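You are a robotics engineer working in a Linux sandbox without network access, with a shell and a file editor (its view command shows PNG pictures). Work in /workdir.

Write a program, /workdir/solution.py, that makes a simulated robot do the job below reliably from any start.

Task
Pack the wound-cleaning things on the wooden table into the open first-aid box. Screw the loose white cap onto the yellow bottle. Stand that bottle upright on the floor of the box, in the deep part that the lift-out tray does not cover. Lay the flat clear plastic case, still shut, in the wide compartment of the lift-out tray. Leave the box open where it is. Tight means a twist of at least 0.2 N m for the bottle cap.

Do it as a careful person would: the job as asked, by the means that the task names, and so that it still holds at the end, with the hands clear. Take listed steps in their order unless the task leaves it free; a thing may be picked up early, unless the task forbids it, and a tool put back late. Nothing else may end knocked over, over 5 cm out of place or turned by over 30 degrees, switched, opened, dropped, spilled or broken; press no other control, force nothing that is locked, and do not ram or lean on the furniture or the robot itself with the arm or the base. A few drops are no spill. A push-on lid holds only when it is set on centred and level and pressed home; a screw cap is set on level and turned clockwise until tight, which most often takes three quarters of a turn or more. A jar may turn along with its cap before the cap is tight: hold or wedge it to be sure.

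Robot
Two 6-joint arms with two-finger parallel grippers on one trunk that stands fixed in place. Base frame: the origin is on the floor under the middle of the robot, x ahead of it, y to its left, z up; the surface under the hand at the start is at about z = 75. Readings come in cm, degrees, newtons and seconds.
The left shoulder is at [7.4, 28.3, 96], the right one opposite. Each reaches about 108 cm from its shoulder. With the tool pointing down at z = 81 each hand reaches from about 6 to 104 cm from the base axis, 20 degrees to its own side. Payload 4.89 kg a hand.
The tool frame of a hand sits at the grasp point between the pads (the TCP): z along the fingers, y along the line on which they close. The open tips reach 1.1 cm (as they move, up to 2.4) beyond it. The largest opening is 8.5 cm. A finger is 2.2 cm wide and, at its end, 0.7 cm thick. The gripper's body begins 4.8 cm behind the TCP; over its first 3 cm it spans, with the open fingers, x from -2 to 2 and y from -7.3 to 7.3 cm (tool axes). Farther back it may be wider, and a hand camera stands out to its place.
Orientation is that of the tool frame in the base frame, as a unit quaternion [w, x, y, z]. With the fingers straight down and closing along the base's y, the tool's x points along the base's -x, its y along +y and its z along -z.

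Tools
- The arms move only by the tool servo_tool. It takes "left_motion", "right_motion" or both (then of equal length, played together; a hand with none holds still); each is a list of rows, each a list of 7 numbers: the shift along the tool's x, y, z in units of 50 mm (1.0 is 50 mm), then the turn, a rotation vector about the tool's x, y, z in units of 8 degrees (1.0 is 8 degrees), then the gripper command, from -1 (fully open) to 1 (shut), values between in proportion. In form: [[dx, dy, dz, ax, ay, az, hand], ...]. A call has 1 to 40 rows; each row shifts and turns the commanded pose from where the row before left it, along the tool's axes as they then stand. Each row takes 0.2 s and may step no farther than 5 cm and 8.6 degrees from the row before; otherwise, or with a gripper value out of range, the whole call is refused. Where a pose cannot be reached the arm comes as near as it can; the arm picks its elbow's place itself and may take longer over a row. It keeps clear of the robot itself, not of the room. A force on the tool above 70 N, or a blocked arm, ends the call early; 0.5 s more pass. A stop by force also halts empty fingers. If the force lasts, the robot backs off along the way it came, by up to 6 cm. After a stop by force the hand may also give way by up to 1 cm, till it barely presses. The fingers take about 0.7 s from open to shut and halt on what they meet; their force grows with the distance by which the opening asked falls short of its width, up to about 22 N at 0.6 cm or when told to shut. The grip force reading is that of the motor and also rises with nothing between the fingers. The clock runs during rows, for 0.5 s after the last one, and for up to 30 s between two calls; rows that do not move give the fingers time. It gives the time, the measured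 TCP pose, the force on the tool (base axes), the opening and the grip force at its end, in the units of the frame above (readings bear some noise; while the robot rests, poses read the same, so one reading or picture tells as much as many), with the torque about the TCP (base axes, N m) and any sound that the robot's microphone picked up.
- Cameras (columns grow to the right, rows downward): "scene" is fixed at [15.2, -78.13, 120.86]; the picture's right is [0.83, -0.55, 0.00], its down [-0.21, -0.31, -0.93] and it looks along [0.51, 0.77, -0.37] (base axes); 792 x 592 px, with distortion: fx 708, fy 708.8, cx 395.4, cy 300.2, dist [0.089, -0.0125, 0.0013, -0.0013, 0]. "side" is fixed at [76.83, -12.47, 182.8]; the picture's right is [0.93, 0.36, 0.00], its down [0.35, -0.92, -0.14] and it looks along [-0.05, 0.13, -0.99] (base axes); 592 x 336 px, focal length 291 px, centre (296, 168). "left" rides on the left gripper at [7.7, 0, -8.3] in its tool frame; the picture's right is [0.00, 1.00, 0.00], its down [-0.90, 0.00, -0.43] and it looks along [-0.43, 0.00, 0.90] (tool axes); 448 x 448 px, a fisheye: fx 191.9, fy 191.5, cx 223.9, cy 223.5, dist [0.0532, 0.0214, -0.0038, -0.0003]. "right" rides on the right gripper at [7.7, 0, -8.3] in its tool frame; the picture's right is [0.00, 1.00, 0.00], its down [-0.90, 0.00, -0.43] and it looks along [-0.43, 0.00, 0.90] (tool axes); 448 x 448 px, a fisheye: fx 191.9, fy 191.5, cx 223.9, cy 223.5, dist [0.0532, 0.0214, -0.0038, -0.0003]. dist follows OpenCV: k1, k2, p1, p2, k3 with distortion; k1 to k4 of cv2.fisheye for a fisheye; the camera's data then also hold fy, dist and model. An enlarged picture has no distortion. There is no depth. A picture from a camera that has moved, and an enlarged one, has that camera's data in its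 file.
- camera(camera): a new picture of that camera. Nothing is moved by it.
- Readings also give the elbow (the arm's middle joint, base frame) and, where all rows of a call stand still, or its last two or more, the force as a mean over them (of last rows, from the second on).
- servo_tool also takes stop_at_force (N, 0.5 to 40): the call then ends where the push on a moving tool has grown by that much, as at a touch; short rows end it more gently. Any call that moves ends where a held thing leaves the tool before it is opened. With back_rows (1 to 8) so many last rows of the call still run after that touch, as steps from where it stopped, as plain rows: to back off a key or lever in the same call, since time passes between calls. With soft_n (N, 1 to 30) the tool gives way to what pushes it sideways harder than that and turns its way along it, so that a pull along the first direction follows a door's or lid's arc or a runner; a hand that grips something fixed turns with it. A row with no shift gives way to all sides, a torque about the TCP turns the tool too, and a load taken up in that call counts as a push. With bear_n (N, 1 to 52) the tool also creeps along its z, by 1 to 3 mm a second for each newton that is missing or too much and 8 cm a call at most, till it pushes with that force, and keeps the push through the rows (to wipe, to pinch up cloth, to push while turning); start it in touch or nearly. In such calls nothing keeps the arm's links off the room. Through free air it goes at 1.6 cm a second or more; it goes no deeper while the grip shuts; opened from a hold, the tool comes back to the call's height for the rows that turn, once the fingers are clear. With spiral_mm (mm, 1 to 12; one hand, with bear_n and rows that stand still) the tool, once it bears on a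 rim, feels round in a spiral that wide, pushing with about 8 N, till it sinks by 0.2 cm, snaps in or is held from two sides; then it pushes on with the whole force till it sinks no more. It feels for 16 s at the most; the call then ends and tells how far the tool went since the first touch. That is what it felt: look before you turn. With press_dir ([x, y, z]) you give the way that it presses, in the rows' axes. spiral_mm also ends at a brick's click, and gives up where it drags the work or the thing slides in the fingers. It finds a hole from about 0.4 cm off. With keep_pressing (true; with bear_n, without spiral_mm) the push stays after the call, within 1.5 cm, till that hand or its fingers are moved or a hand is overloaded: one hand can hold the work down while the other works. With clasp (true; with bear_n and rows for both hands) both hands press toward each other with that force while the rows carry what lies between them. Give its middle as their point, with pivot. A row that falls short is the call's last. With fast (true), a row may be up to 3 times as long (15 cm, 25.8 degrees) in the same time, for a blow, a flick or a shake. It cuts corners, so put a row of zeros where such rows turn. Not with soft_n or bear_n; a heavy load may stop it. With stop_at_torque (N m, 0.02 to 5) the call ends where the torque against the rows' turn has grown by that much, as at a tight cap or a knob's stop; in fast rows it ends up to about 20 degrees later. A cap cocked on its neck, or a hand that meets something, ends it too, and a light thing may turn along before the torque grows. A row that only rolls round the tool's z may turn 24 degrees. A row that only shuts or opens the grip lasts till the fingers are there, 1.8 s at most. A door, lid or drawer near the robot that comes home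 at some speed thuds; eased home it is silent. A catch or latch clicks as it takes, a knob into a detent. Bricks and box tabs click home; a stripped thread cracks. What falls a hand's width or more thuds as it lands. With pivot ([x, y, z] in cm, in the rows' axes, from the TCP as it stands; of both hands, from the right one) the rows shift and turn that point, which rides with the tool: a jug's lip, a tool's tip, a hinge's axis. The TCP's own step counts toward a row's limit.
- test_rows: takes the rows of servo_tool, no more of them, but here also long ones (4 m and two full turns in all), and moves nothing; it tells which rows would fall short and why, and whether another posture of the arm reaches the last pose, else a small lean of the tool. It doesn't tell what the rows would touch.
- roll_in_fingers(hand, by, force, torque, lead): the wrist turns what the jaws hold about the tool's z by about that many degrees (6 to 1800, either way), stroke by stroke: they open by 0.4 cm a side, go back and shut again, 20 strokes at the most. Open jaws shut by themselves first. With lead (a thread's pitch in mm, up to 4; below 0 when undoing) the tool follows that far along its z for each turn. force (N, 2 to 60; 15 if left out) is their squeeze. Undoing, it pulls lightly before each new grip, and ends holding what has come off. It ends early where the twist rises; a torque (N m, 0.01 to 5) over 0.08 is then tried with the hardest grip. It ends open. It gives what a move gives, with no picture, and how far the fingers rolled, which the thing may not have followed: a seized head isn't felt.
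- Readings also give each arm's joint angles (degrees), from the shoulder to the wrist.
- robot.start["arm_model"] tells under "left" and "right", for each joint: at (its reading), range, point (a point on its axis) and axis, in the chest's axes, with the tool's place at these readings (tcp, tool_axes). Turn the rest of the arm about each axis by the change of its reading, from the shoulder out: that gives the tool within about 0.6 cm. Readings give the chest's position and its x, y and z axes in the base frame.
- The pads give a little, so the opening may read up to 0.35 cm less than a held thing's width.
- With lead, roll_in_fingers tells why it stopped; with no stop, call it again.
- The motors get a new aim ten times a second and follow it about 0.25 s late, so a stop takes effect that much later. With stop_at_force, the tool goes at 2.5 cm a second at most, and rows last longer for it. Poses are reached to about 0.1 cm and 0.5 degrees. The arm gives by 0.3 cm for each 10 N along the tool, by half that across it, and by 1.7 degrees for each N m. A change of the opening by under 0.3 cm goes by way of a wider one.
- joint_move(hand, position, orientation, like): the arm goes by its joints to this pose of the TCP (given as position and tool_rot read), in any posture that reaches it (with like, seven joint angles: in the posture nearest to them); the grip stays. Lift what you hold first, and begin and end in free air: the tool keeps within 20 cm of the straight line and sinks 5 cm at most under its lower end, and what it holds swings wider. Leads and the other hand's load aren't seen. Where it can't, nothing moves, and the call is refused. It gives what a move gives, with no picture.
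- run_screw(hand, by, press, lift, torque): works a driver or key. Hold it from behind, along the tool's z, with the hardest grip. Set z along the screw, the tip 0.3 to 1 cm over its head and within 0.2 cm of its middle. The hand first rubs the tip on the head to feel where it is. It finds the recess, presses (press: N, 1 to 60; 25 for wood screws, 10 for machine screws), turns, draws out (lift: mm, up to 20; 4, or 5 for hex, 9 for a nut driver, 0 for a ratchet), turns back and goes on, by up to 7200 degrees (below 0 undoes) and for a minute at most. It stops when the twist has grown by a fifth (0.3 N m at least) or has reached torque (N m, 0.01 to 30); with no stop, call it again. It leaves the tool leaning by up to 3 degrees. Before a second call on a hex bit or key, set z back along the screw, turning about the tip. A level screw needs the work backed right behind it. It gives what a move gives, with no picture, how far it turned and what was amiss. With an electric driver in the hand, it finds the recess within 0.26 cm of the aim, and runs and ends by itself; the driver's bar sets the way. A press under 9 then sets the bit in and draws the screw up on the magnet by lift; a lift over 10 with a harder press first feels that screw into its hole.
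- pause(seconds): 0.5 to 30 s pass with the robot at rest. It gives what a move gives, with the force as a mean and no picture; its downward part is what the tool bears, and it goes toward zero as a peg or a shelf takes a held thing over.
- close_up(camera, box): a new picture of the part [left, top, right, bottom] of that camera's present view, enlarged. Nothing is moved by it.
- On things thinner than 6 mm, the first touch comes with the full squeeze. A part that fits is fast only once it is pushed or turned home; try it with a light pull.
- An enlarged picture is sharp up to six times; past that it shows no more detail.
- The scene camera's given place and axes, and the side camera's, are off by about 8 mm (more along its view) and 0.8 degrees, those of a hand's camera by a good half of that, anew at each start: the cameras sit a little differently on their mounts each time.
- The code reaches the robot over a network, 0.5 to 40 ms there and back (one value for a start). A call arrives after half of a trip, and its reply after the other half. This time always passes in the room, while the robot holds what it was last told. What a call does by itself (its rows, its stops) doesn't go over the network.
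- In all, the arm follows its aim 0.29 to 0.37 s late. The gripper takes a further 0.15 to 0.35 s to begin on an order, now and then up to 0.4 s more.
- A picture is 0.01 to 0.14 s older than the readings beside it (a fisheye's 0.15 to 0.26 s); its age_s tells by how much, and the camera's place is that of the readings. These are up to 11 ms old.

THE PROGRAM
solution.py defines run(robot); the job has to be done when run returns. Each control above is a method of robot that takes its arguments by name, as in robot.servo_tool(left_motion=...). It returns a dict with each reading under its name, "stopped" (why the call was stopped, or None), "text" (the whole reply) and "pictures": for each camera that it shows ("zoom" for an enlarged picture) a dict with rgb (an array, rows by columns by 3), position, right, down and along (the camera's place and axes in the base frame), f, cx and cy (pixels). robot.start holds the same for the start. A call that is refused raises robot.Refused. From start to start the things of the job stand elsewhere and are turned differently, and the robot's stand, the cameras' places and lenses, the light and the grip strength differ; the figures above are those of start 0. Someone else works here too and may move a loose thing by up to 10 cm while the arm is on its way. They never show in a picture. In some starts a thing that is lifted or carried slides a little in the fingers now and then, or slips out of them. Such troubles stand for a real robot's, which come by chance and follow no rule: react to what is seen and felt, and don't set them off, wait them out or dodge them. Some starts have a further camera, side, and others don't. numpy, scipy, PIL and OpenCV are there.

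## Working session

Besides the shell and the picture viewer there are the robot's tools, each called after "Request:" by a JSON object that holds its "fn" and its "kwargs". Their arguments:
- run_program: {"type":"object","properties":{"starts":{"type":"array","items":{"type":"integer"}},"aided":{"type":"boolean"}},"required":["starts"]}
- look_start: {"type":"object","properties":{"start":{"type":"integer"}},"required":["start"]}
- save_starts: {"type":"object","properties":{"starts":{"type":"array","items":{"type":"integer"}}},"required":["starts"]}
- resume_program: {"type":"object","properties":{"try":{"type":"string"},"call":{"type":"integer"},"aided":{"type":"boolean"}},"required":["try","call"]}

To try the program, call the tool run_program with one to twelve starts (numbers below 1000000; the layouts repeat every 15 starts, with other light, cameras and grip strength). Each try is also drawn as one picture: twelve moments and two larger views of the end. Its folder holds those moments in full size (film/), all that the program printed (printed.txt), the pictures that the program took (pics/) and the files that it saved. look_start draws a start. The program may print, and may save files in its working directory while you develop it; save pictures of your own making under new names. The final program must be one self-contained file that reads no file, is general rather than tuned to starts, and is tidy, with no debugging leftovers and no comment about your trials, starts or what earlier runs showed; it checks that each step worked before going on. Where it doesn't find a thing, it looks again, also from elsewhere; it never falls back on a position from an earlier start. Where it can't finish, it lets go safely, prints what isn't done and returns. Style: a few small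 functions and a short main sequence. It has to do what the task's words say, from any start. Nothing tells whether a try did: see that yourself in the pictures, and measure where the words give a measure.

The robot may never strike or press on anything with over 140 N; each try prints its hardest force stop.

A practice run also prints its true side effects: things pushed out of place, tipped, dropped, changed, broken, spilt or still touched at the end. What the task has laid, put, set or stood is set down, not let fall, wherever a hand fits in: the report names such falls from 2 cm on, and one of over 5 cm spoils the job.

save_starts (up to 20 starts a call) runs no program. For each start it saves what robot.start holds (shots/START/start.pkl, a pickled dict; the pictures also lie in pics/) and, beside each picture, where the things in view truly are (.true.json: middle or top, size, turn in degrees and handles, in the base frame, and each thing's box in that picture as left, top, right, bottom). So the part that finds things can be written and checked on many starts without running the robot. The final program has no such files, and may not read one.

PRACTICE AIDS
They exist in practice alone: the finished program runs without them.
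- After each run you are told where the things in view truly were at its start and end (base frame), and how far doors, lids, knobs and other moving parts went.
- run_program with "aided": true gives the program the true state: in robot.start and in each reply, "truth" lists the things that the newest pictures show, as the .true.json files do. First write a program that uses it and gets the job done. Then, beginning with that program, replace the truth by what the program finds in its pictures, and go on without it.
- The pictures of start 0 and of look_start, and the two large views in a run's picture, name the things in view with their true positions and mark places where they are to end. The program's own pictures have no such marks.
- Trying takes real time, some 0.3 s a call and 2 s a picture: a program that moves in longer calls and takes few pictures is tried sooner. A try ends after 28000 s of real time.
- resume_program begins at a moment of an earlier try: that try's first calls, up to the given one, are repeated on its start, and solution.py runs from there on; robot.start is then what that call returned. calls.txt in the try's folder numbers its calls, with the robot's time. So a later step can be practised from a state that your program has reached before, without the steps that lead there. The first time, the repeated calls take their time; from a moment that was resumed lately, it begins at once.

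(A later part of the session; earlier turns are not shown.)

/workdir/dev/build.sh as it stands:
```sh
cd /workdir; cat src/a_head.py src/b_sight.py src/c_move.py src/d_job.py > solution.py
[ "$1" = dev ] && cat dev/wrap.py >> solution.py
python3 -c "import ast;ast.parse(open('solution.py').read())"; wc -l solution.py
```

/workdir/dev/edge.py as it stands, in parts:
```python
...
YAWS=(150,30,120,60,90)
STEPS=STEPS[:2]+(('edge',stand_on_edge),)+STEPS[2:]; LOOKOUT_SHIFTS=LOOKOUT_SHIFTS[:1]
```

Request:
{"fn": "run_program", "kwargs": {"starts": [90,91,92,93,94,95,96,97,98,99,100,101]}}

```text
start 90: the program ran to its end; ended at 571 s after 330 calls; force stops 0; side effects: none; picture: runs/038_start90/film.png
truly, at the start (base frame, cm): antiseptic bottle middle [54.8, 4.3, 79.7], turned -70.0 degrees; first-aid box well top [90.6, 8.3, 75.3], turned -89.0 degrees; clear plastic case middle [64.7, -42.4, 76.1], turned -71.0 degrees; wide tray well top [90.3, 21.4, 81.8], turned -89.0 degrees; alcohol swab sachet middle [64.6, -27.3, 75.2]; iodine swab sachet middle [67.0, -23.1, 75.8]; alcohol swab sachet middle [67.5, -22.5, 75.2]; clear case lid middle [64.7, -42.4, 77.8], turned to -0.0 degrees (shut 0.0, open 95.0); bottle cap middle [62.0, 22.9, 75.9], turned -90.0 degrees; paper scrap middle [67.8, -13.3, 75.4]; short wrapped bandage middle [77.1, -15.5, 76.3]; torn foil wrapper middle [71.2, -6.9, 75.3]; long wrapped bandage middle [61.6, -1.6, 76.2]; bottle cap middle [90.4, -12.9, 85.7], turned -140.0 degrees; torn paper sleeve middle [74.1, -3.6, 75.4]; long gauze roll middle [76.9, 34.0, 76.3]
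truly, at the end (base frame, cm): antiseptic bottle middle [89.5, 8.2, 80.0], turned -71.0 degrees; first-aid box well top [90.6, 8.3, 75.3], turned -89.0 degrees; clear plastic case middle [90.4, 21.4, 82.9], turned 1.0 degrees; wide tray well top [90.3, 21.3, 81.7], turned -89.0 degrees; alcohol swab sachet middle [64.6, -27.3, 75.2]; iodine swab sachet middle [67.0, -23.1, 75.8]; alcohol swab sachet middle [67.5, -22.5, 75.2]; long gauze roll middle [76.9, 34.0, 76.3]; paper scrap middle [67.8, -13.3, 75.4]; short gauze roll middle [80.2, 29.2, 76.4]; short wrapped bandage middle [77.1, -15.5, 76.3]; plaster tape roll middle [84.7, 35.0, 76.2], turned 132.0 degrees; plaster tape roll middle [85.4, 30.8, 76.2], turned 132.0 degrees
truly, parts that move: clear case lid turns from 0 (shut) to 95 (open) degrees: -0 at the start, -0 to -0 on the way, -0 at the end; red latch turns from 0 (shut) to 70 (open) degrees: 70.1 at the start, 70.1 to 70.1 on the way, 70.1 at the end; first-aid box lid turns from 0 (shut) to 90 (open) degrees: 96.8 at the start, 96.8 to 96.8 on the way, 96.8 at the end; red carry handle turns from 0 (shut) to 90 (open) degrees: 0.4 at the start, 0.4 to 0.5 on the way, 0.5 at the end; carton flap turns from 0 (shut) to 88 (open) degrees: -0 at the start, -0 to -0 on the way, -0 at the end
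Beginning the step again: the bottle was set down on the way.
The cap is tight at 0.35 N m.
The job is done.

start 91: the program ran to its end; ended at 569 s after 322 calls; force stops 0; side effects: none; picture: runs/038_start91/film.png
truly, at the start (base frame, cm): antiseptic bottle middle [55.7, 20.2, 79.7], turned -43.0 degrees; first-aid box well top [90.6, 8.3, 75.3], turned -89.0 degrees; clear plastic case middle [88.5, -27.7, 76.1], turned -87.0 degrees; wide tray well top [90.3, 21.4, 81.8], turned -89.0 degrees; paper scrap middle [67.8, -13.3, 75.4]; long gauze roll middle [76.9, 34.0, 76.3]; iodine swab sachet middle [67.0, -23.1, 75.8]; alcohol swab sachet middle [67.5, -22.5, 75.2]; long wrapped bandage middle [61.6, -1.6, 76.2]; alcohol swab sachet middle [64.6, -27.3, 75.2]; torn foil wrapper middle [71.2, -6.9, 75.3]; bottle cap middle [62.0, 22.9, 75.9], turned -90.0 degrees; short wrapped bandage middle [77.1, -15.5, 76.3]; short gauze roll middle [80.2, 29.2, 76.4]; plaster tape roll middle [84.7, 35.0, 76.2], turned 132.0 degrees; torn paper sleeve middle [74.1, -3.6, 75.4]
truly, at the end (base frame, cm): antiseptic bottle middle [89.0, 8.4, 80.0], turned -44.0 degrees; first-aid box well top [90.6, 8.3, 75.3], turned -89.0 degrees; clear plastic case middle [90.4, 21.5, 82.9], turned 1.0 degrees; wide tray well top [90.3, 21.3, 81.7], turned -89.0 degrees; alcohol swab sachet middle [64.6, -27.3, 75.2]; iodine swab sachet middle [67.0, -23.1, 75.8]; alcohol swab sachet middle [67.5, -22.5, 75.2]; long gauze roll middle [76.9, 34.0, 76.3]; paper scrap middle [67.8, -13.3, 75.4]; short gauze roll middle [80.2, 29.2, 76.4]; short wrapped bandage middle [77.1, -15.5, 76.3]; plaster tape roll middle [84.7, 35.0, 76.2], turned 132.0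 degrees; plaster tape roll middle [85.4, 30.8, 76.2], turned 132.0 degrees
truly, parts that move: clear case lid turns from 0 (shut) to 95 (open) degrees: -0 at the start, -0 to -0 on the way, -0 at the end; red latch turns from 0 (shut) to 70 (open) degrees: 70.1 at the start, 70 to 70.1 on the way, 70 at the end; first-aid box lid turns from 0 (shut) to 90 (open) degrees: 96.8 at the start, 96.8 to 96.8 on the way, 96.8 at the end; red carry handle turns from 0 (shut) to 90 (open) degrees: 0.4 at the start, 0.4 to 0.5 on the way, 0.5 at the end
The cap is tight at 0.39 N m.
Beginning the step again: the case is not seen where it should be.
The job is done.

start 92: the program ran to its end; ended at 585 s after 322 calls; force stops 0; side effects: none; picture: runs/038_start92/film.png
truly, at the start (base frame, cm): antiseptic bottle middle [66.5, 31.5, 79.7], turned -134.0 degrees; first-aid box well top [90.6, 8.3, 75.3], turned -89.0 degrees; clear plastic case middle [57.7, -15.5, 76.1], turned -83.0 degrees; wide tray well top [90.3, 21.4, 81.8], turned -89.0 degrees; clear case lid middle [57.8, -15.5, 77.8], turned to -0.0 degrees (shut 0.0, open 95.0); bottle cap middle [62.0, 22.9, 75.9], turned -90.0 degrees; long wrapped bandage middle [61.6, -1.6, 76.2]; paper scrap middle [67.8, -13.3, 75.4]; torn foil wrapper middle [71.2, -6.9, 75.3]; iodine swab sachet middle [67.0, -23.1, 75.8]; alcohol swab sachet middle [67.5, -22.5, 75.2]; torn paper sleeve middle [74.1, -3.6, 75.4]; alcohol swab sachet middle [64.6, -27.3, 75.2]; short wrapped bandage middle [77.1, -15.5, 76.3]; long gauze roll middle [76.9, 34.0, 76.3]; bottle cap middle [90.4, -12.9, 85.7], turned -140.0 degrees
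truly, at the end (base frame, cm): antiseptic bottle middle [88.8, 8.4, 80.0], turned -135.0 degrees; first-aid box well top [90.6, 8.3, 75.3], turned -89.0 degrees; clear plastic case middle [90.4, 21.0, 82.9], turned 0.0 degrees; wide tray well top [90.3, 21.3, 81.7], turned -89.0 degrees; alcohol swab sachet middle [64.6, -27.3, 75.2]; iodine swab sachet middle [67.0, -23.1, 75.8]; alcohol swab sachet middle [67.5, -22.5, 75.2]; long gauze roll middle [76.9, 34.0, 76.3]; paper scrap middle [67.8, -13.3, 75.4]; short gauze roll middle [80.2, 29.2, 76.4]; short wrapped bandage middle [77.1, -15.5, 76.3]; plaster tape roll middle [84.7, 35.0, 76.2], turned 132.0 degrees; plaster tape roll middle [85.4, 30.8, 76.2], turned 132.0 degrees
truly, parts that move: clear case lid turns from 0 (shut) to 95 (open) degrees: -0 at the start, -0 to -0 on the way, -0 at the end; red latch turns from 0 (shut) to 70 (open) degrees: 70.1 at the start, 70.1 to 70.1 on the way, 70.1 at the end; first-aid box lid turns from 0 (shut) to 90 (open) degrees: 96.8 at the start, 96.8 to 96.8 on the way, 96.8 at the end; red carry handle turns from 0 (shut) to 90 (open) degrees: 0.4 at the start, 0.4 to 0.5 on the way, 0.5 at the end
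The cap is tight at 0.34 N m.
Beginning the step again: the case is not seen where it should be.
The job is done.

start 93: the program ran to its end; ended at 499 s after 278 calls; force stops 0; side effects: none; picture: runs/038_start93/film.png
truly, at the start (base frame, cm): antiseptic bottle middle [56.4, 28.1, 79.7], turned 130.0 degrees; first-aid box well top [90.6, 3.3, 75.3], turned -89.0 degrees; clear plastic case middle [54.4, -27.0, 76.1], turned 129.0 degrees; wide tray well top [90.3, 16.4, 81.8], turned -89.0 degrees; paper scrap middle [67.8, -18.3, 75.4]; long wrapped bandage middle [61.6, -6.6, 76.2]; torn foil wrapper middle [71.2, -11.9, 75.3]; clear case lid middle [54.3, -27.0, 77.8], turned to -0.0 degrees (shut 0.0, open 95.0); torn paper sleeve middle [74.1, -8.6, 75.4]; short wrapped bandage middle [77.1, -20.5, 76.3]; iodine swab sachet middle [67.0, -28.1, 75.8]; alcohol swab sachet middle [67.5, -27.5, 75.2]; bottle cap middle [90.4, -17.9, 85.7], turned -140.0 degrees; alcohol swab sachet middle [64.6, -32.3, 75.2]; alcohol bottle middle [90.4, -17.9, 80.6], turned -140.0 degrees; paper scrap middle [83.6, -4.6, 75.3]
truly, at the end (base frame, cm): antiseptic bottle middle [88.9, 3.4, 80.0], turned 129.0 degrees; first-aid box well top [90.6, 3.3, 75.3], turned -89.0 degrees; clear plastic case middle [90.4, 16.5, 82.9], turned -178.0 degrees; wide tray well top [90.3, 16.3, 81.7], turned -89.0 degrees; alcohol swab sachet middle [64.6, -32.3, 75.2]; iodine swab sachet middle [67.0, -28.1, 75.8]; alcohol swab sachet middle [67.5, -27.5, 75.2]; paper scrap middle [67.8, -18.3, 75.4]; long gauze roll middle [76.9, 29.0, 76.3]; short wrapped bandage middle [77.1, -20.5, 76.3]; torn foil wrapper middle [71.2, -11.9, 75.3]; short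 gauze roll middle [80.2, 24.2, 76.4]; long wrapped bandage middle [61.6, -6.6, 76.2]; plaster tape roll middle [84.7, 30.0, 76.2], turned 132.0 degrees
truly, parts that move: clear case lid turns from 0 (shut) to 95 (open) degrees: -0 at the start, -0 to -0 on the way, -0 at the end; red latch turns from 0 (shut) to 70 (open) degrees: 70.1 at the start, 70.1 to 70.1 on the way, 70.1 at the end; first-aid box lid turns from 0 (shut) to 90 (open) degrees: 96.8 at the start, 96.8 to 96.8 on the way, 96.8 at the end; red carry handle turns from 0 (shut) to 90 (open) degrees: 0.4 at the start, 0.4 to 0.5 on the way, 0.5 at the end
The cap is tight at 0.34 N m.
The job is done.

start 94: the program ran to its end; ended at 573 s after 322 calls; force stops 0; side effects: none; picture: runs/038_start94/film.png
truly, at the start (base frame, cm): antiseptic bottle middle [50.7, 28.8, 79.7], turned 147.0 degrees; first-aid box well top [85.6, 8.3, 75.3], turned -89.0 degrees; clear plastic case middle [76.3, -28.7, 76.1], turned 154.0 degrees; wide tray well top [85.3, 21.4, 81.8], turned -89.0 degrees; bottle cap middle [57.0, 22.9, 75.9], turned -90.0 degrees; long wrapped bandage middle [56.6, -1.6, 76.2]; paper scrap middle [62.8, -13.3, 75.4]; torn foil wrapper middle [66.2, -6.9, 75.3]; long gauze roll middle [71.9, 34.0, 76.3]; torn paper sleeve middle [69.1, -3.6, 75.4]; short gauze roll middle [75.2, 29.2, 76.4]; short wrapped bandage middle [72.1, -15.5, 76.3]; iodine swab sachet middle [62.0, -23.1, 75.8]; alcohol swab sachet middle [62.5, -22.5, 75.2]; bottle cap middle [85.4, -12.9, 85.7], turned -140.0 degrees; alcohol swab sachet middle [59.6, -27.3, 75.2]
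truly, at the end (base frame, cm): antiseptic bottle middle [84.4, 8.2, 80.0], turned 146.0 degrees; first-aid box well top [85.6, 8.3, 75.3], turned -89.0 degrees; clear plastic case middle [85.2, 21.3, 82.9], turned -180.0 degrees; wide tray well top [85.3, 21.3, 81.7], turned -89.0 degrees; alcohol swab sachet middle [59.6, -27.3, 75.2]; iodine swab sachet middle [62.0, -23.1, 75.8]; alcohol swab sachet middle [62.5, -22.5, 75.2]; long gauze roll middle [71.9, 34.0, 76.3]; short gauze roll middle [75.2, 29.2, 76.4]; plaster tape roll middle [79.7, 35.0, 76.2], turned 132.0 degrees; paper scrap middle [62.8, -13.3, 75.4]; short wrapped bandage middle [72.1, -15.5, 76.3]; plaster tape roll middle [80.4, 30.8, 76.2], turned 132.0 degrees; cough syrup carton middle [87.1, -42.0, 77.1], turned -90.0 degrees; clear case lid middle [85.2, 21.3, 84.5], turned to -0.0 degrees (shut 0.0, open 95.0); bottle cap middle [85.4, -12.9, 85.7], turned -140.0 degrees
truly, parts that move: clear case lid turns from 0 (shut) to 95 (open) degrees: -0 at the start, -0 to -0 on the way, -0 at the end; red latch turns from 0 (shut) to 70 (open) degrees: 70.1 at the start, 70.1 to 70.1 on the way, 70.1 at the end; first-aid box lid turns from 0 (shut) to 90 (open) degrees: 96.8 at the start, 96.8 to 96.8 on the way, 96.8 at the end; red carry handle turns from 0 (shut) to 90 (open) degrees: 0.4 at the start, 0.4 to 0.5 on the way, 0.5 at the end
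The cap is tight at 0.34 N m.
Beginning the step again: the case is not seen where it should be.
The job is done.

start 95: the program ran to its end; ended at 624 s after 353 calls; force stops 0; side effects: none; picture: runs/038_start95/film.png
truly, at the start (base frame, cm): antiseptic bottle middle [68.5, 5.4, 79.7], turned -172.0 degrees; first-aid box well top [90.6, 8.3, 75.3], turned -89.0 degrees; clear plastic case middle [81.5, -28.3, 76.1], turned 29.0 degrees; wide tray well top [90.3, 21.4, 81.8], turned -89.0 degrees; bottle cap middle [62.0, 22.9, 75.9], turned -90.0 degrees; long gauze roll middle [76.9, 34.0, 76.3]; short gauze roll middle [80.2, 29.2, 76.4]; iodine swab sachet middle [67.0, -23.1, 75.8]; paper scrap middle [67.8, -13.3, 75.4]; alcohol swab sachet middle [64.6, -27.3, 75.2]; alcohol swab sachet middle [67.5, -22.5, 75.2]; long wrapped bandage middle [61.6, -1.6, 76.2]; plaster tape roll middle [84.7, 35.0, 76.2], turned 132.0 degrees; plaster tape roll middle [85.4, 30.8, 76.2], turned 132.0 degrees; torn foil wrapper middle [71.2, -6.9, 75.3]; short wrapped bandage middle [77.1, -15.5, 76.3]
truly, at the end (base frame, cm): antiseptic bottle middle [89.6, 8.1, 80.0], turned -172.0 degrees; first-aid box well top [90.6, 8.3, 75.3], turned -89.0 degrees; clear plastic case middle [90.1, 21.1, 82.9], turned 2.0 degrees; wide tray well top [90.3, 21.3, 81.7], turned -89.0 degrees; alcohol swab sachet middle [64.6, -27.3, 75.2]; iodine swab sachet middle [67.0, -23.1, 75.8]; alcohol swab sachet middle [67.5, -22.5, 75.2]; long gauze roll middle [76.9, 34.0, 76.3]; paper scrap middle [67.8, -13.3, 75.4]; short gauze roll middle [80.2, 29.2, 76.4]; short wrapped bandage middle [77.1, -15.5, 76.3]; plaster tape roll middle [84.7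, 35.0, 76.2], turned 132.0 degrees; plaster tape roll middle [85.4, 30.8, 76.2], turned 132.0 degrees
truly, parts that move: clear case lid turns from 0 (shut) to 95 (open) degrees: -0 at the start, -0 to -0 on the way, -0 at the end; red latch turns from 0 (shut) to 70 (open) degrees: 70.1 at the start, 70.1 to 70.1 on the way, 70.1 at the end; first-aid box lid turns from 0 (shut) to 90 (open) degrees: 96.8 at the start, 96.8 to 96.8 on the way, 96.8 at the end; red carry handle turns from 0 (shut) to 90 (open) degrees: 0.4 at the start, 0.4 to 0.5 on the way, 0.5 at the end; carton flap turns from 0 (shut) to 88 (open) degrees: -0 at the start, -0 to -0 on the way, -0 at the end
The cap is tight at 0.35 N m.
Beginning the step again: the case is not seen where it should be.
The job is done.

start 96: the program ran to its end; ended at 517 s after 279 calls; force stops 0; side effects: none; picture: runs/038_start96/film.png
truly, at the start (base frame, cm): antiseptic bottle middle [80.7, 21.1, 79.7], turned -77.0 degrees; first-aid box well top [95.6, 8.3, 75.3], turned -89.0 degrees; clear plastic case middle [61.0, -41.6, 76.1], turned 102.0 degrees; wide tray well top [95.3, 21.4, 81.8], turned -89.0 degrees; long wrapped bandage middle [66.6, -1.6, 76.2]; bottle cap middle [67.0, 22.9, 75.9], turned -90.0 degrees; paper scrap middle [72.8, -13.3, 75.4]; iodine swab sachet middle [72.0, -23.1, 75.8]; alcohol swab sachet middle [72.5, -22.5, 75.2]; alcohol swab sachet middle [69.6, -27.3, 75.2]; torn foil wrapper middle [76.2, -6.9, 75.3]; clear case lid middle [60.9, -41.6, 77.8], turned to -0.0 degrees (shut 0.0, open 95.0); short wrapped bandage middle [82.1, -15.5, 76.3]; torn paper sleeve middle [79.1, -3.6, 75.4]; long gauze roll middle [81.9, 34.0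, 76.3]; short gauze roll middle [85.2, 29.2, 76.4]
truly, at the end (base frame, cm): antiseptic bottle middle [93.9, 8.3, 80.0], turned -77.0 degrees; first-aid box well top [95.6, 8.3, 75.3], turned -89.0 degrees; clear plastic case middle [95.1, 20.9, 82.9], turned -179.0 degrees; wide tray well top [95.3, 21.3, 81.7], turned -89.0 degrees; alcohol swab sachet middle [69.6, -27.3, 75.2]; iodine swab sachet middle [72.0, -23.1, 75.8]; alcohol swab sachet middle [72.5, -22.5, 75.2]; long gauze roll middle [81.9, 34.0, 76.3]; paper scrap middle [72.8, -13.3, 75.4]
truly, parts that move: clear case lid turns from 0 (shut) to 95 (open) degrees: -0 at the start, -0 to -0 on the way, -0 at the end; first-aid box lid turns from 0 (shut) to 90 (open) degrees: 96.8 at the start, 96.8 to 96.8 on the way, 96.8 at the end; red carry handle turns from 0 (shut) to 90 (open) degrees: 0.4 at the start, 0.4 to 0.5 on the way, 0.5 at the end; red latch turns from 0 (shut) to 70 (open) degrees: 70.1 at the start, 70.1 to 70.1 on the way, 70.1 at the end
The cap is tight at 0.38 N m.
The job is done.

start 97: the program ran to its end; ended at 563 s after 322 calls; force stops 0; side effects: none; picture: runs/038_start97/film.png
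truly, at the start (base frame, cm): antiseptic bottle middle [52.8, 11.5, 79.7], turned -113.0 degrees; first-aid box well top [85.6, 8.3, 75.3], turned -89.0 degrees; clear plastic case middle [57.6, -41.6, 76.1], turned 57.0 degrees; wide tray well top [85.3, 21.4, 81.8], turned -89.0 degrees; bottle cap middle [85.4, -12.9, 85.7], turned -140.0 degrees; iodine swab sachet middle [62.0, -23.1, 75.8]; alcohol swab sachet middle [62.5, -22.5, 75.2]; short wrapped bandage middle [72.1, -15.5, 76.3]; alcohol swab sachet middle [59.6, -27.3, 75.2]; paper scrap middle [62.8, -13.3, 75.4]; alcohol bottle middle [85.4, -12.9, 80.6], turned -140.0 degrees; clear case lid middle [57.5, -41.5, 77.8], turned to -0.0 degrees (shut 0.0, open 95.0); bottle cap middle [57.0, 22.9, 75.9], turned -90.0 degrees; torn foil wrapper middle [66.2, -6.9, 75.3]; cough syrup carton middle [87.1, -42.0, 77.1], turned -90.0 degrees; torn paper sleeve middle [69.1, -3.6, 75.4]
truly, at the end (base frame, cm): antiseptic bottle middle [84.1, 8.2, 80.0], turned -115.0 degrees; first-aid box well top [85.6, 8.4, 75.3], turned -89.0 degrees; clear plastic case middle [85.6, 21.5, 82.9], turned 0.0 degrees; wide tray well top [85.4, 21.4, 81.7], turned -89.0 degrees; alcohol swab sachet middle [59.6, -27.3, 75.2]; iodine swab sachet middle [62.0, -23.1, 75.8]; alcohol swab sachet middle [62.5, -22.5, 75.2]; long gauze roll middle [71.9, 34.0, 76.3]; short gauze roll middle [75.2, 29.2, 76.4]; plaster tape roll middle [79.7, 35.0, 76.2], turned 132.0 degrees; paper scrap middle [62.8, -13.3, 75.4]; short wrapped bandage middle [72.1, -15.5, 76.3]; plaster tape roll middle [80.4, 30.8, 76.2], turned 132.0 degrees; cough syrup carton middle [87.1, -42.0, 77.1], turned -90.0 degrees; clear case lid middle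 [85.6, 21.5, 84.5], turned to -0.0 degrees (shut 0.0, open 95.0); bottle cap middle [85.4, -12.9, 85.7], turned -140.0 degrees
truly, parts that move: clear case lid turns from 0 (shut) to 95 (open) degrees: -0 at the start, -0 to -0 on the way, -0 at the end; red latch turns from 0 (shut) to 70 (open) degrees: 70.1 at the start, 70 to 70.1 on the way, 70 at the end; first-aid box lid turns from 0 (shut) to 90 (open) degrees: 96.8 at the start, 96.8 to 96.9 on the way, 96.9 at the end; red carry handle turns from 0 (shut) to 90 (open) degrees: 0.4 at the start, 0.4 to 0.5 on the way, 0.5 at the end
The cap is tight at 0.33 N m.
Beginning the step again: the case is not seen where it should be.
The job is done.

start 98: the program ran to its end; ended at 507 s after 278 calls; force stops 0; side effects: none; picture: runs/038_start98/film.png
truly, at the start (base frame, cm): antiseptic bottle middle [54.5, 19.3, 79.7], turned 174.0 degrees; first-aid box well top [90.6, 8.3, 75.3], turned -89.0 degrees; clear plastic case middle [64.2, -35.2, 76.1], turned 139.0 degrees; wide tray well top [90.3, 21.4, 81.8], turned -89.0 degrees; long gauze roll middle [76.9, 34.0, 76.3]; bottle cap middle [62.0, 22.9, 75.9], turned -90.0 degrees; short gauze roll middle [80.2, 29.2, 76.4]; iodine swab sachet middle [67.0, -23.1, 75.8]; plaster tape roll middle [84.7, 35.0, 76.2], turned 132.0 degrees; paper scrap middle [67.8, -13.3, 75.4]; alcohol swab sachet middle [64.6, -27.3, 75.2]; plaster tape roll middle [85.4, 30.8, 76.2], turned 132.0 degrees; alcohol swab sachet middle [67.5, -22.5, 75.2]; clear case lid middle [64.2, -35.2, 77.8], turned to -0.0 degrees (shut 0.0, open 95.0); long wrapped bandage middle [61.6, -1.6, 76.2]; lift-out tray middle [90.4, 19.4, 83.1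], turned -89.0 degrees
truly, at the end (base frame, cm): antiseptic bottle middle [89.4, 8.3, 80.0], turned 174.0 degrees; first-aid box well top [90.6, 8.3, 75.3], turned -89.0 degrees; clear plastic case middle [90.2, 20.7, 82.9], turned -179.0 degrees; wide tray well top [90.3, 21.3, 81.7], turned -89.0 degrees; alcohol swab sachet middle [64.6, -27.3, 75.2]; iodine swab sachet middle [67.0, -23.1, 75.8]; alcohol swab sachet middle [67.5, -22.5, 75.2]; long gauze roll middle [76.9, 34.0, 76.3]; paper scrap middle [67.8, -13.3, 75.4]; short gauze roll middle [80.2, 29.2, 76.4]; short wrapped bandage middle [77.1, -15.5, 76.3]; plaster tape roll middle [84.7, 35.0, 76.2], turned 132.0 degrees; plaster tape roll middle [85.4, 30.8, 76.2], turned 132.0 degrees
truly, parts that move: clear case lid turns from 0 (shut) to 95 (open) degrees: -0 at the start, -0 to -0 on the way, -0 at the end; red latch turns from 0 (shut) to 70 (open) degrees: 70.1 at the start, 70.1 to 70.1 on the way, 70.1 at the end; first-aid box lid turns from 0 (shut) to 90 (open) degrees: 96.8 at the start, 96.8 to 96.8 on the way, 96.8 at the end; red carry handle turns from 0 (shut) to 90 (open) degrees: 0.4 at the start, 0.4 to 0.5 on the way, 0.5 at the end
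The cap is tight at 0.33 N m.
The job is done.

start 99: the program ran to its end; ended at 664 s after 383 calls; force stops 0; side effects: none; picture: runs/038_start99/film.png
truly, at the start (base frame, cm): antiseptic bottle middle [61.0, 36.6, 79.7], turned 146.0 degrees; first-aid box well top [85.6, 13.3, 75.3], turned -89.0 degrees; clear plastic case middle [74.6, -22.3, 76.1], turned 111.0 degrees; wide tray well top [85.3, 26.4, 81.8], turned -89.0 degrees; long wrapped bandage middle [56.7, 3.4, 76.2]; paper scrap middle [62.8, -8.3, 75.4]; torn foil wrapper middle [66.2, -1.9, 75.3]; torn paper sleeve middle [69.1, 1.4, 75.4]; iodine swab sachet middle [62.0, -18.1, 75.8]; short wrapped bandage middle [72.1, -10.5, 76.3]; alcohol swab sachet middle [62.5, -17.5, 75.2]; bottle cap middle [85.4, -7.9, 85.7], turned -140.0 degrees; bottle cap middle [57.0, 27.9, 75.9], turned -90.0 degrees; alcohol swab sachet middle [59.6, -22.3, 75.2]; clear case lid middle [74.5, -22.3, 77.8], turned to -0.0 degrees (shut 0.0, open 95.0); paper scrap middle [78.7, 5.4, 75.3]
truly, at the end (base frame, cm): antiseptic bottle middle [84.4, 13.1, 80.0], turned 153.0 degrees; first-aid box well top [85.6, 13.3, 75.3], turned -89.0 degrees; clear plastic case middle [85.7, 26.1, 82.9], turned -179.0 degrees; wide tray well top [85.3, 26.3, 81.7], turned -89.0 degrees; long gauze roll middle [71.9, 39.0, 76.3]; alcohol swab sachet middle [59.6, -22.3, 75.2]; iodine swab sachet middle [62.0, -18.1, 75.8]; short gauze roll middle [75.2, 34.2, 76.4]; alcohol swab sachet middle [62.5, -17.5, 75.2]; plaster tape roll middle [79.7, 40.0, 76.2], turned 132.0 degrees; plaster tape roll middle [80.4, 35.8, 76.2], turned 132.0 degrees; cough syrup carton middle [87.1, -37.0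, 77.1], turned -90.0 degrees; clear case lid middle [85.7, 26.1, 84.5], turned to -0.0 degrees (shut 0.0, open 95.0); paper scrap middle [62.8, -8.3, 75.4]; lift-out tray middle [85.4, 24.3, 83.1], turned -89.0 degrees; short wrapped bandage middle [72.1, -10.5, 76.3]
truly, parts that move: clear case lid turns from 0 (shut) to 95 (open) degrees: -0 at the start, -0 to -0 on the way, -0 at the end; red latch turns from 0 (shut) to 70 (open) degrees: 70.1 at the start, 70.1 to 70.1 on the way, 70.1 at the end; first-aid box lid turns from 0 (shut) to 90 (open) degrees: 96.8 at the start, 96.8 to 96.8 on the way, 96.8 at the end; red carry handle turns from 0 (shut) to 90 (open) degrees: 0.4 at the start, 0.4 to 0.5 on the way, 0.5 at the end; carton flap turns from 0 (shut) to 88 (open) degrees: -0 at the start, -0 to -0 on the way, -0 at the end
The cap is tight at 0.33 N m.
Beginning the step again: the capped bottle was set down on the way.
Beginning the step again: the thing has slipped from the fingers.
The job is done.

start 100: the program ran to its end; ended at 585 s after 331 calls; force stops 0; side effects: clear plastic case was let fall 2 cm into its place; picture: runs/038_start100/film.png
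truly, at the start (base frame, cm): antiseptic bottle middle [70.7, 16.5, 79.7], turned -127.0 degrees; first-aid box well top [90.6, 8.3, 75.3], turned -89.0 degrees; clear plastic case middle [55.3, -25.1, 76.1], turned 107.0 degrees; wide tray well top [90.3, 21.4, 81.8], turned -89.0 degrees; paper scrap middle [67.8, -13.3, 75.4]; long wrapped bandage middle [61.6, -1.6, 76.2]; clear case lid middle [55.2, -25.1, 77.8], turned to -0.0 degrees (shut 0.0, open 95.0); torn foil wrapper middle [71.2, -6.9, 75.3]; iodine swab sachet middle [67.0, -23.1, 75.8]; alcohol swab sachet middle [67.5, -22.5, 75.2]; short wrapped bandage middle [77.1, -15.5, 76.3]; torn paper sleeve middle [74.1, -3.6, 75.4]; alcohol swab sachet middle [64.6, -27.3, 75.2]; long gauze roll middle [76.9, 34.0, 76.3]; bottle cap middle [62.0, 22.9, 75.9], turned -90.0 degrees; bottle cap middle [90.4, -12.9, 85.7], turned -140.0 degrees
truly, at the end (base frame, cm): antiseptic bottle middle [89.4, 8.1, 80.0], turned -129.0 degrees; first-aid box well top [90.6, 8.3, 75.3], turned -89.0 degrees; clear plastic case middle [90.4, 21.1, 82.9], turned -179.0 degrees; wide tray well top [90.3, 21.3, 81.7], turned -89.0 degrees; alcohol swab sachet middle [64.6, -27.3, 75.2]; iodine swab sachet middle [67.0, -23.1, 75.8]; alcohol swab sachet middle [67.5, -22.5, 75.2]; long gauze roll middle [76.9, 34.0, 76.3]; paper scrap middle [67.8, -13.3, 75.4]; short gauze roll middle [80.2, 29.2, 76.4]; short wrapped bandage middle [77.1, -15.5, 76.3]; plaster tape roll middle [84.7, 35.0, 76.2], turned 132.0 degrees; plaster tape roll middle [85.4, 30.8, 76.2], turned 132.0 degrees
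truly, parts that move: clear case lid turns from 0 (shut) to 95 (open) degrees: -0 at the start, -0 to -0 on the way, -0 at the end; red latch turns from 0 (shut) to 70 (open) degrees: 70.1 at the start, 70.1 to 70.1 on the way, 70.1 at the end; first-aid box lid turns from 0 (shut) to 90 (open) degrees: 96.8 at the start, 96.8 to 96.8 on the way, 96.8 at the end; red carry handle turns from 0 (shut) to 90 (open) degrees: 0.4 at the start, 0.4 to 0.5 on the way, 0.5 at the end
The cap is tight at 0.37 N m.
Beginning the step again: the thing has slipped from the fingers.
The job is done.

start 101: the program ran to its end; ended at 493 s after 279 calls; force stops 0; side effects: none; picture: runs/038_start101/film.png
truly, at the start (base frame, cm): antiseptic bottle middle [72.4, 7.4, 79.7], turned 54.0 degrees; first-aid box well top [90.6, 8.3, 75.3], turned -89.0 degrees; clear plastic case middle [70.7, -49.2, 76.1], turned -174.0 degrees; wide tray well top [90.3, 21.4, 81.8], turned -89.0 degrees; iodine swab sachet middle [67.0, -23.1, 75.8]; alcohol swab sachet middle [67.5, -22.5, 75.2]; alcohol swab sachet middle [64.6, -27.3, 75.2]; short wrapped bandage middle [77.1, -15.5, 76.3]; paper scrap middle [67.8, -13.3, 75.4]; bottle cap middle [90.4, -12.9, 85.7], turned -140.0 degrees; torn foil wrapper middle [71.2, -6.9, 75.3]; bottle cap middle [62.0, 22.9, 75.9], turned -90.0 degrees; alcohol bottle middle [90.4, -12.9, 80.6], turned -140.0 degrees; torn paper sleeve middle [74.1, -3.6, 75.4]; clear case lid middle [70.7, -49.3, 77.8], turned to -0.0 degrees (shut 0.0, open 95.0); long wrapped bandage middle [61.6, -1.6, 76.2]
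truly, at the end (base frame, cm): antiseptic bottle middle [89.5, 7.9, 80.0], turned 53.0 degrees; first-aid box well top [90.6, 8.3, 75.3], turned -89.0 degrees; clear plastic case middle [90.1, 21.1, 82.9], turned -179.0 degrees; wide tray well top [90.3, 21.3, 81.7], turned -89.0 degrees; alcohol swab sachet middle [64.6, -27.3, 75.2]; iodine swab sachet middle [67.0, -23.1, 75.8]; alcohol swab sachet middle [67.5, -22.5, 75.2]; long gauze roll middle [76.9, 34.0, 76.3]; paper scrap middle [67.8, -13.3, 75.4]; short gauze roll middle [80.2, 29.2, 76.4]; short wrapped bandage middle [77.1, -15.5, 76.3]; plaster tape roll middle [84.7, 35.0, 76.2], turned 132.0 degrees; plaster tape roll middle [85.4, 30.8, 76.2], turned 132.0 degrees
truly, parts that move: clear case lid turns from 0 (shut) to 95 (open) degrees: -0 at the start, -0 to -0 on the way, -0 at the end; red latch turns from 0 (shut) to 70 (open) degrees: 70.1 at the start, 70.1 to 70.1 on the way, 70.1 at the end; first-aid box lid turns from 0 (shut) to 90 (open) degrees: 96.8 at the start, 96.8 to 96.8 on the way, 96.8 at the end; red carry handle turns from 0 (shut) to 90 (open) degrees: 0.4 at the start, 0.4 to 0.5 on the way, 0.5 at the end
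The cap is tight at 0.37 N m.
The job is done.
```

View /workdir/runs/038_start100/film.png

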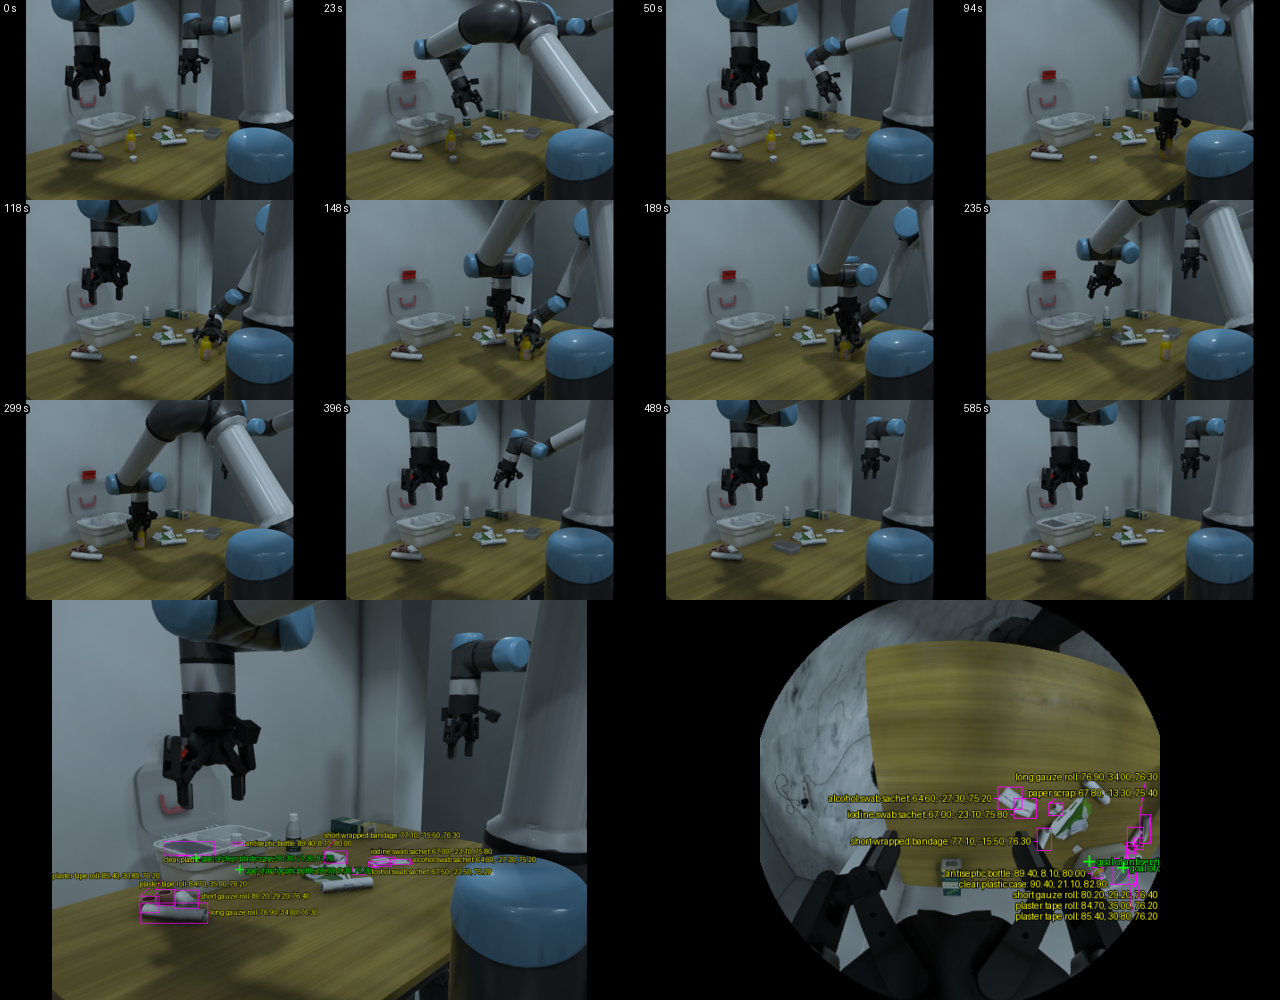

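```bash
cd /workdir && sh dev/build.sh dev && sed -i 's/^YAWS=.*/YAWS=(90,120,60,150)/; s/LOOKOUT_SHIFTS\[:1\]/LOOKOUT_SHIFTS[:2]/' dev/edge.py && cat dev/edge.py >> solution.py
```

```text
827 solution.py
```

Request:
{"fn": "run_program", "kwargs": {"starts": [68,72,93], "aided": true}}

```text
start 68: the program ran to its end; ended at 839 s after 480 calls; force stops 0; side effects: none; picture: runs/039_start68/film.png
truly, at the start (base frame, cm): antiseptic bottle middle [54.5, 19.3, 79.7], turned 174.0 degrees; first-aid box well top [90.6, 8.3, 75.3], turned -89.0 degrees; clear plastic case middle [64.2, -35.2, 76.1], turned 139.0 degrees; wide tray well top [90.3, 21.4, 81.8], turned -89.0 degrees; paper scrap middle [67.8, -13.3, 75.4]; iodine swab sachet middle [67.0, -23.1, 75.8]; alcohol swab sachet middle [67.5, -22.5, 75.2]; long wrapped bandage middle [61.6, -1.6, 76.2]; alcohol swab sachet middle [64.6, -27.3, 75.2]; torn foil wrapper middle [71.2, -6.9, 75.3]; short wrapped bandage middle [77.1, -15.5, 76.3]; clear case lid middle [64.2, -35.2, 77.8], turned to -0.0 degrees (shut 0.0, open 95.0); torn paper sleeve middle [74.1, -3.6, 75.4]; bottle cap middle [90.4, -12.9, 85.7], turned -140.0 degrees; bottle cap middle [62.0, 22.9, 75.9], turned -90.0 degrees; long gauze roll middle [76.9, 34.0, 76.3]
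truly, at the end (base frame, cm): antiseptic bottle middle [88.9, 8.4, 80.0], turned 175.0 degrees; first-aid box well top [90.6, 8.3, 75.3], turned -89.0 degrees; clear plastic case middle [90.2, 21.4, 82.9], turned 179.0 degrees; wide tray well top [90.3, 21.3, 81.7], turned -89.0 degrees; alcohol swab sachet middle [64.6, -27.3, 75.2]; iodine swab sachet middle [67.0, -23.1, 75.8]; alcohol swab sachet middle [67.5, -22.5, 75.2]; long gauze roll middle [76.9, 34.0, 76.3]; paper scrap middle [67.8, -13.3, 75.4]; short gauze roll middle [80.2, 29.2, 76.4]; short wrapped bandage middle [77.1, -15.5, 76.3]; plaster tape roll middle [84.7, 35.0, 76.2], turned 132.0 degrees; plaster tape roll middle [85.4, 30.8, 76.2], turned 132.0 degrees
truly, parts that move: clear case lid turns from 0 (shut) to 95 (open) degrees: -0 at the start, -0 to 0.1 on the way, -0 at the end; red latch turns from 0 (shut) to 70 (open) degrees: 70.1 at the start, 70 to 70.1 on the way, 70 at the end; first-aid box lid turns from 0 (shut) to 90 (open) degrees: 96.8 at the start, 96.8 to 96.8 on the way, 96.8 at the end; red carry handle turns from 0 (shut) to 90 (open) degrees: 0.4 at the start, 0.4 to 0.5 on the way, 0.5 at the end
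The cap is tight at 0.41 N m.
Beginning the step again: the case is not seen where it should be.
Beginning the step again: the case had to be laid flat.
The job is done.

start 72: the program ran to its end; ended at 827 s after 457 calls; force stops 0; side effects: none; picture: runs/039_start72/film.png
truly, at the start (base frame, cm): antiseptic bottle middle [63.2, 2.4, 79.7], turned 1.0 degrees; first-aid box well top [95.6, 3.3, 75.3], turned -89.0 degrees; clear plastic case middle [69.0, -46.3, 76.1], turned -163.0 degrees; wide tray well top [95.3, 16.4, 81.8], turned -89.0 degrees; long wrapped bandage middle [66.6, -6.6, 76.2]; bottle cap middle [67.0, 17.9, 75.9], turned -90.0 degrees; paper scrap middle [72.8, -18.3, 75.4]; iodine swab sachet middle [72.0, -28.1, 75.8]; alcohol swab sachet middle [72.5, -27.5, 75.2]; alcohol swab sachet middle [69.6, -32.3, 75.2]; torn foil wrapper middle [76.2, -11.9, 75.3]
truly, at the end (base frame, cm): antiseptic bottle middle [94.0, 3.2, 80.0], turned 0.0 degrees; first-aid box well top [95.6, 3.3, 75.3], turned -89.0 degrees; clear plastic case middle [95.3, 16.3, 82.9], turned 0.0 degrees; wide tray well top [95.3, 16.3, 81.7], turned -89.0 degrees; alcohol swab sachet middle [69.6, -32.3, 75.2]; iodine swab sachet middle [72.0, -28.1, 75.8]; alcohol swab sachet middle [72.5, -27.5, 75.2]; paper scrap middle [72.8, -18.3, 75.4]; long gauze roll middle [81.9, 29.0, 76.3]; short wrapped bandage middle [82.1, -20.5, 76.3]; long wrapped bandage middle [66.6, -6.6, 76.2]
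truly, parts that move: clear case lid turns from 0 (shut) to 95 (open) degrees: -0 at the start, -0 to 0.1 on the way, -0 at the end; first-aid box lid turns from 0 (shut) to 90 (open) degrees: 96.8 at the start, 96.8 to 96.8 on the way, 96.8 at the end; red latch turns from 0 (shut) to 70 (open) degrees: 70.1 at the start, 70.1 to 70.1 on the way, 70.1 at the end; red carry handle turns from 0 (shut) to 90 (open) degrees: 0.4 at the start, 0.4 to 0.5 on the way, 0.5 at the end
The cap is tight at 0.34 N m.
Beginning the step again: the case on its edge is not seen where it should be.
Beginning the step again: the case had to be laid flat.
The job is done.

start 93: the program ran to its end; ended at 1056 s after 588 calls; force stops 0; side effects: swab case was dropped, not set down; clear plastic case was let fall 18 cm into its place; picture: runs/039_start93/film.png
truly, at the start (base frame, cm): antiseptic bottle middle [56.4, 28.1, 79.7], turned 130.0 degrees; first-aid box well top [90.6, 3.3, 75.3], turned -89.0 degrees; clear plastic case middle [54.4, -27.0, 76.1], turned 129.0 degrees; wide tray well top [90.3, 16.4, 81.8], turned -89.0 degrees; paper scrap middle [67.8, -18.3, 75.4]; long wrapped bandage middle [61.6, -6.6, 76.2]; torn foil wrapper middle [71.2, -11.9, 75.3]; clear case lid middle [54.3, -27.0, 77.8], turned to -0.0 degrees (shut 0.0, open 95.0); torn paper sleeve middle [74.1, -8.6, 75.4]; short wrapped bandage middle [77.1, -20.5, 76.3]; iodine swab sachet middle [67.0, -28.1, 75.8]; alcohol swab sachet middle [67.5, -27.5, 75.2]; bottle cap middle [90.4, -17.9, 85.7], turned -140.0 degrees; alcohol swab sachet middle [64.6, -32.3, 75.2]; alcohol bottle middle [90.4, -17.9, 80.6], turned -140.0 degrees; paper scrap middle [83.6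, -4.6, 75.3]
truly, at the end (base frame, cm): antiseptic bottle middle [89.3, 3.2, 80.0], turned 129.0 degrees; first-aid box well top [90.6, 3.3, 75.3], turned -89.0 degrees; clear plastic case middle [64.2, -8.8, 78.0], turned 62.0 degrees; wide tray well top [90.3, 16.3, 81.8], turned -89.0 degrees; alcohol swab sachet middle [64.6, -32.3, 75.2]; iodine swab sachet middle [67.0, -28.1, 75.8]; alcohol swab sachet middle [67.5, -27.5, 75.2]; paper scrap middle [67.8, -18.3, 75.4]; long gauze roll middle [76.9, 29.0, 76.3]; short wrapped bandage middle [77.1, -20.6, 76.3]; clear case lid middle [63.6, -8.5, 76.5], turned to -0.0 degrees (shut 0.0, open 95.0); torn foil wrapper middle [71.2, -12.0, 75.3]; short gauze roll middle [80.2, 24.2, 76.4]; long wrapped bandage middle [61.5, -6.6, 76.2]; plaster tape roll middle [84.7, 30.0, 76.2], turned 132.0 degrees
truly, parts that move: clear case lid turns from 0 (shut) to 95 (open) degrees: -0 at the start, -0 to -0 on the way, -0 at the end; red latch turns from 0 (shut) to 70 (open) degrees: 70.1 at the start, 70.1 to 70.1 on the way, 70.1 at the end; first-aid box lid turns from 0 (shut) to 90 (open) degrees: 96.8 at the start, 96.8 to 96.8 on the way, 96.8 at the end; red carry handle turns from 0 (shut) to 90 (open) degrees: 0.4 at the start, 0.4 to 0.5 on the way, 0.5 at the end
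The cap is tight at 0.34 N m.
Beginning the step again: the thing has slipped from the fingers.
Beginning the step again: the case is not seen where it should be.
Beginning the step again: the case is not found.
Beginning the step again: the case is not found.
Beginning the step again: the case is not found.
Beginning the step again: the case is not found.
Beginning the step again: the case is not found.
Beginning the step again: the case is not found.
Stopped (too many tries). Not done: laying the case in the tray.
```

```bash
cd /workdir && sh dev/build.sh && cmp solution.py dev/solution_v038.py && echo "clean build restored"; for f in runs/039_*/log.txt; do echo == $f; grep -E "WANT|EDGE" $f; for n in $(grep -n "laid flat" $f | cut -d: -f1); do sed -n "$((n-1))p" $f | sed -E 's/ T \[[^]]*\] j6 -?[0-9]+//g; s/bottle\[.*cap\[[^c]*//; s/\{[^}]*\}//g' | cut -c1-170; done; done
```

```text
786 solution.py
clean build restored
== runs/039_start68/log.txt
WANT 60
EDGE case[70.6, 9.8] z75.0 y148 t89
 683.8 l n11 [72.47 12.93 83.47] yaw0 gap0.0 F [ 0.3 -0.2  0.6]   case[72.7, 13.2] z75.0 y148 t0
== runs/039_start72/log.txt
WANT 90
EDGE case[76.1, 7.0] z74.9 y0 t79
 665.8 l n11 [76.25 10.67 83.41] yaw-0 gap0.0 F [-0.7  0.8  1.5]   case[76.1, 10.3] z75.0 y0 t0
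== runs/039_start93/log.txt
WANT 60
EDGE case[64.2, -8.8] z75.6 y62 t155
```

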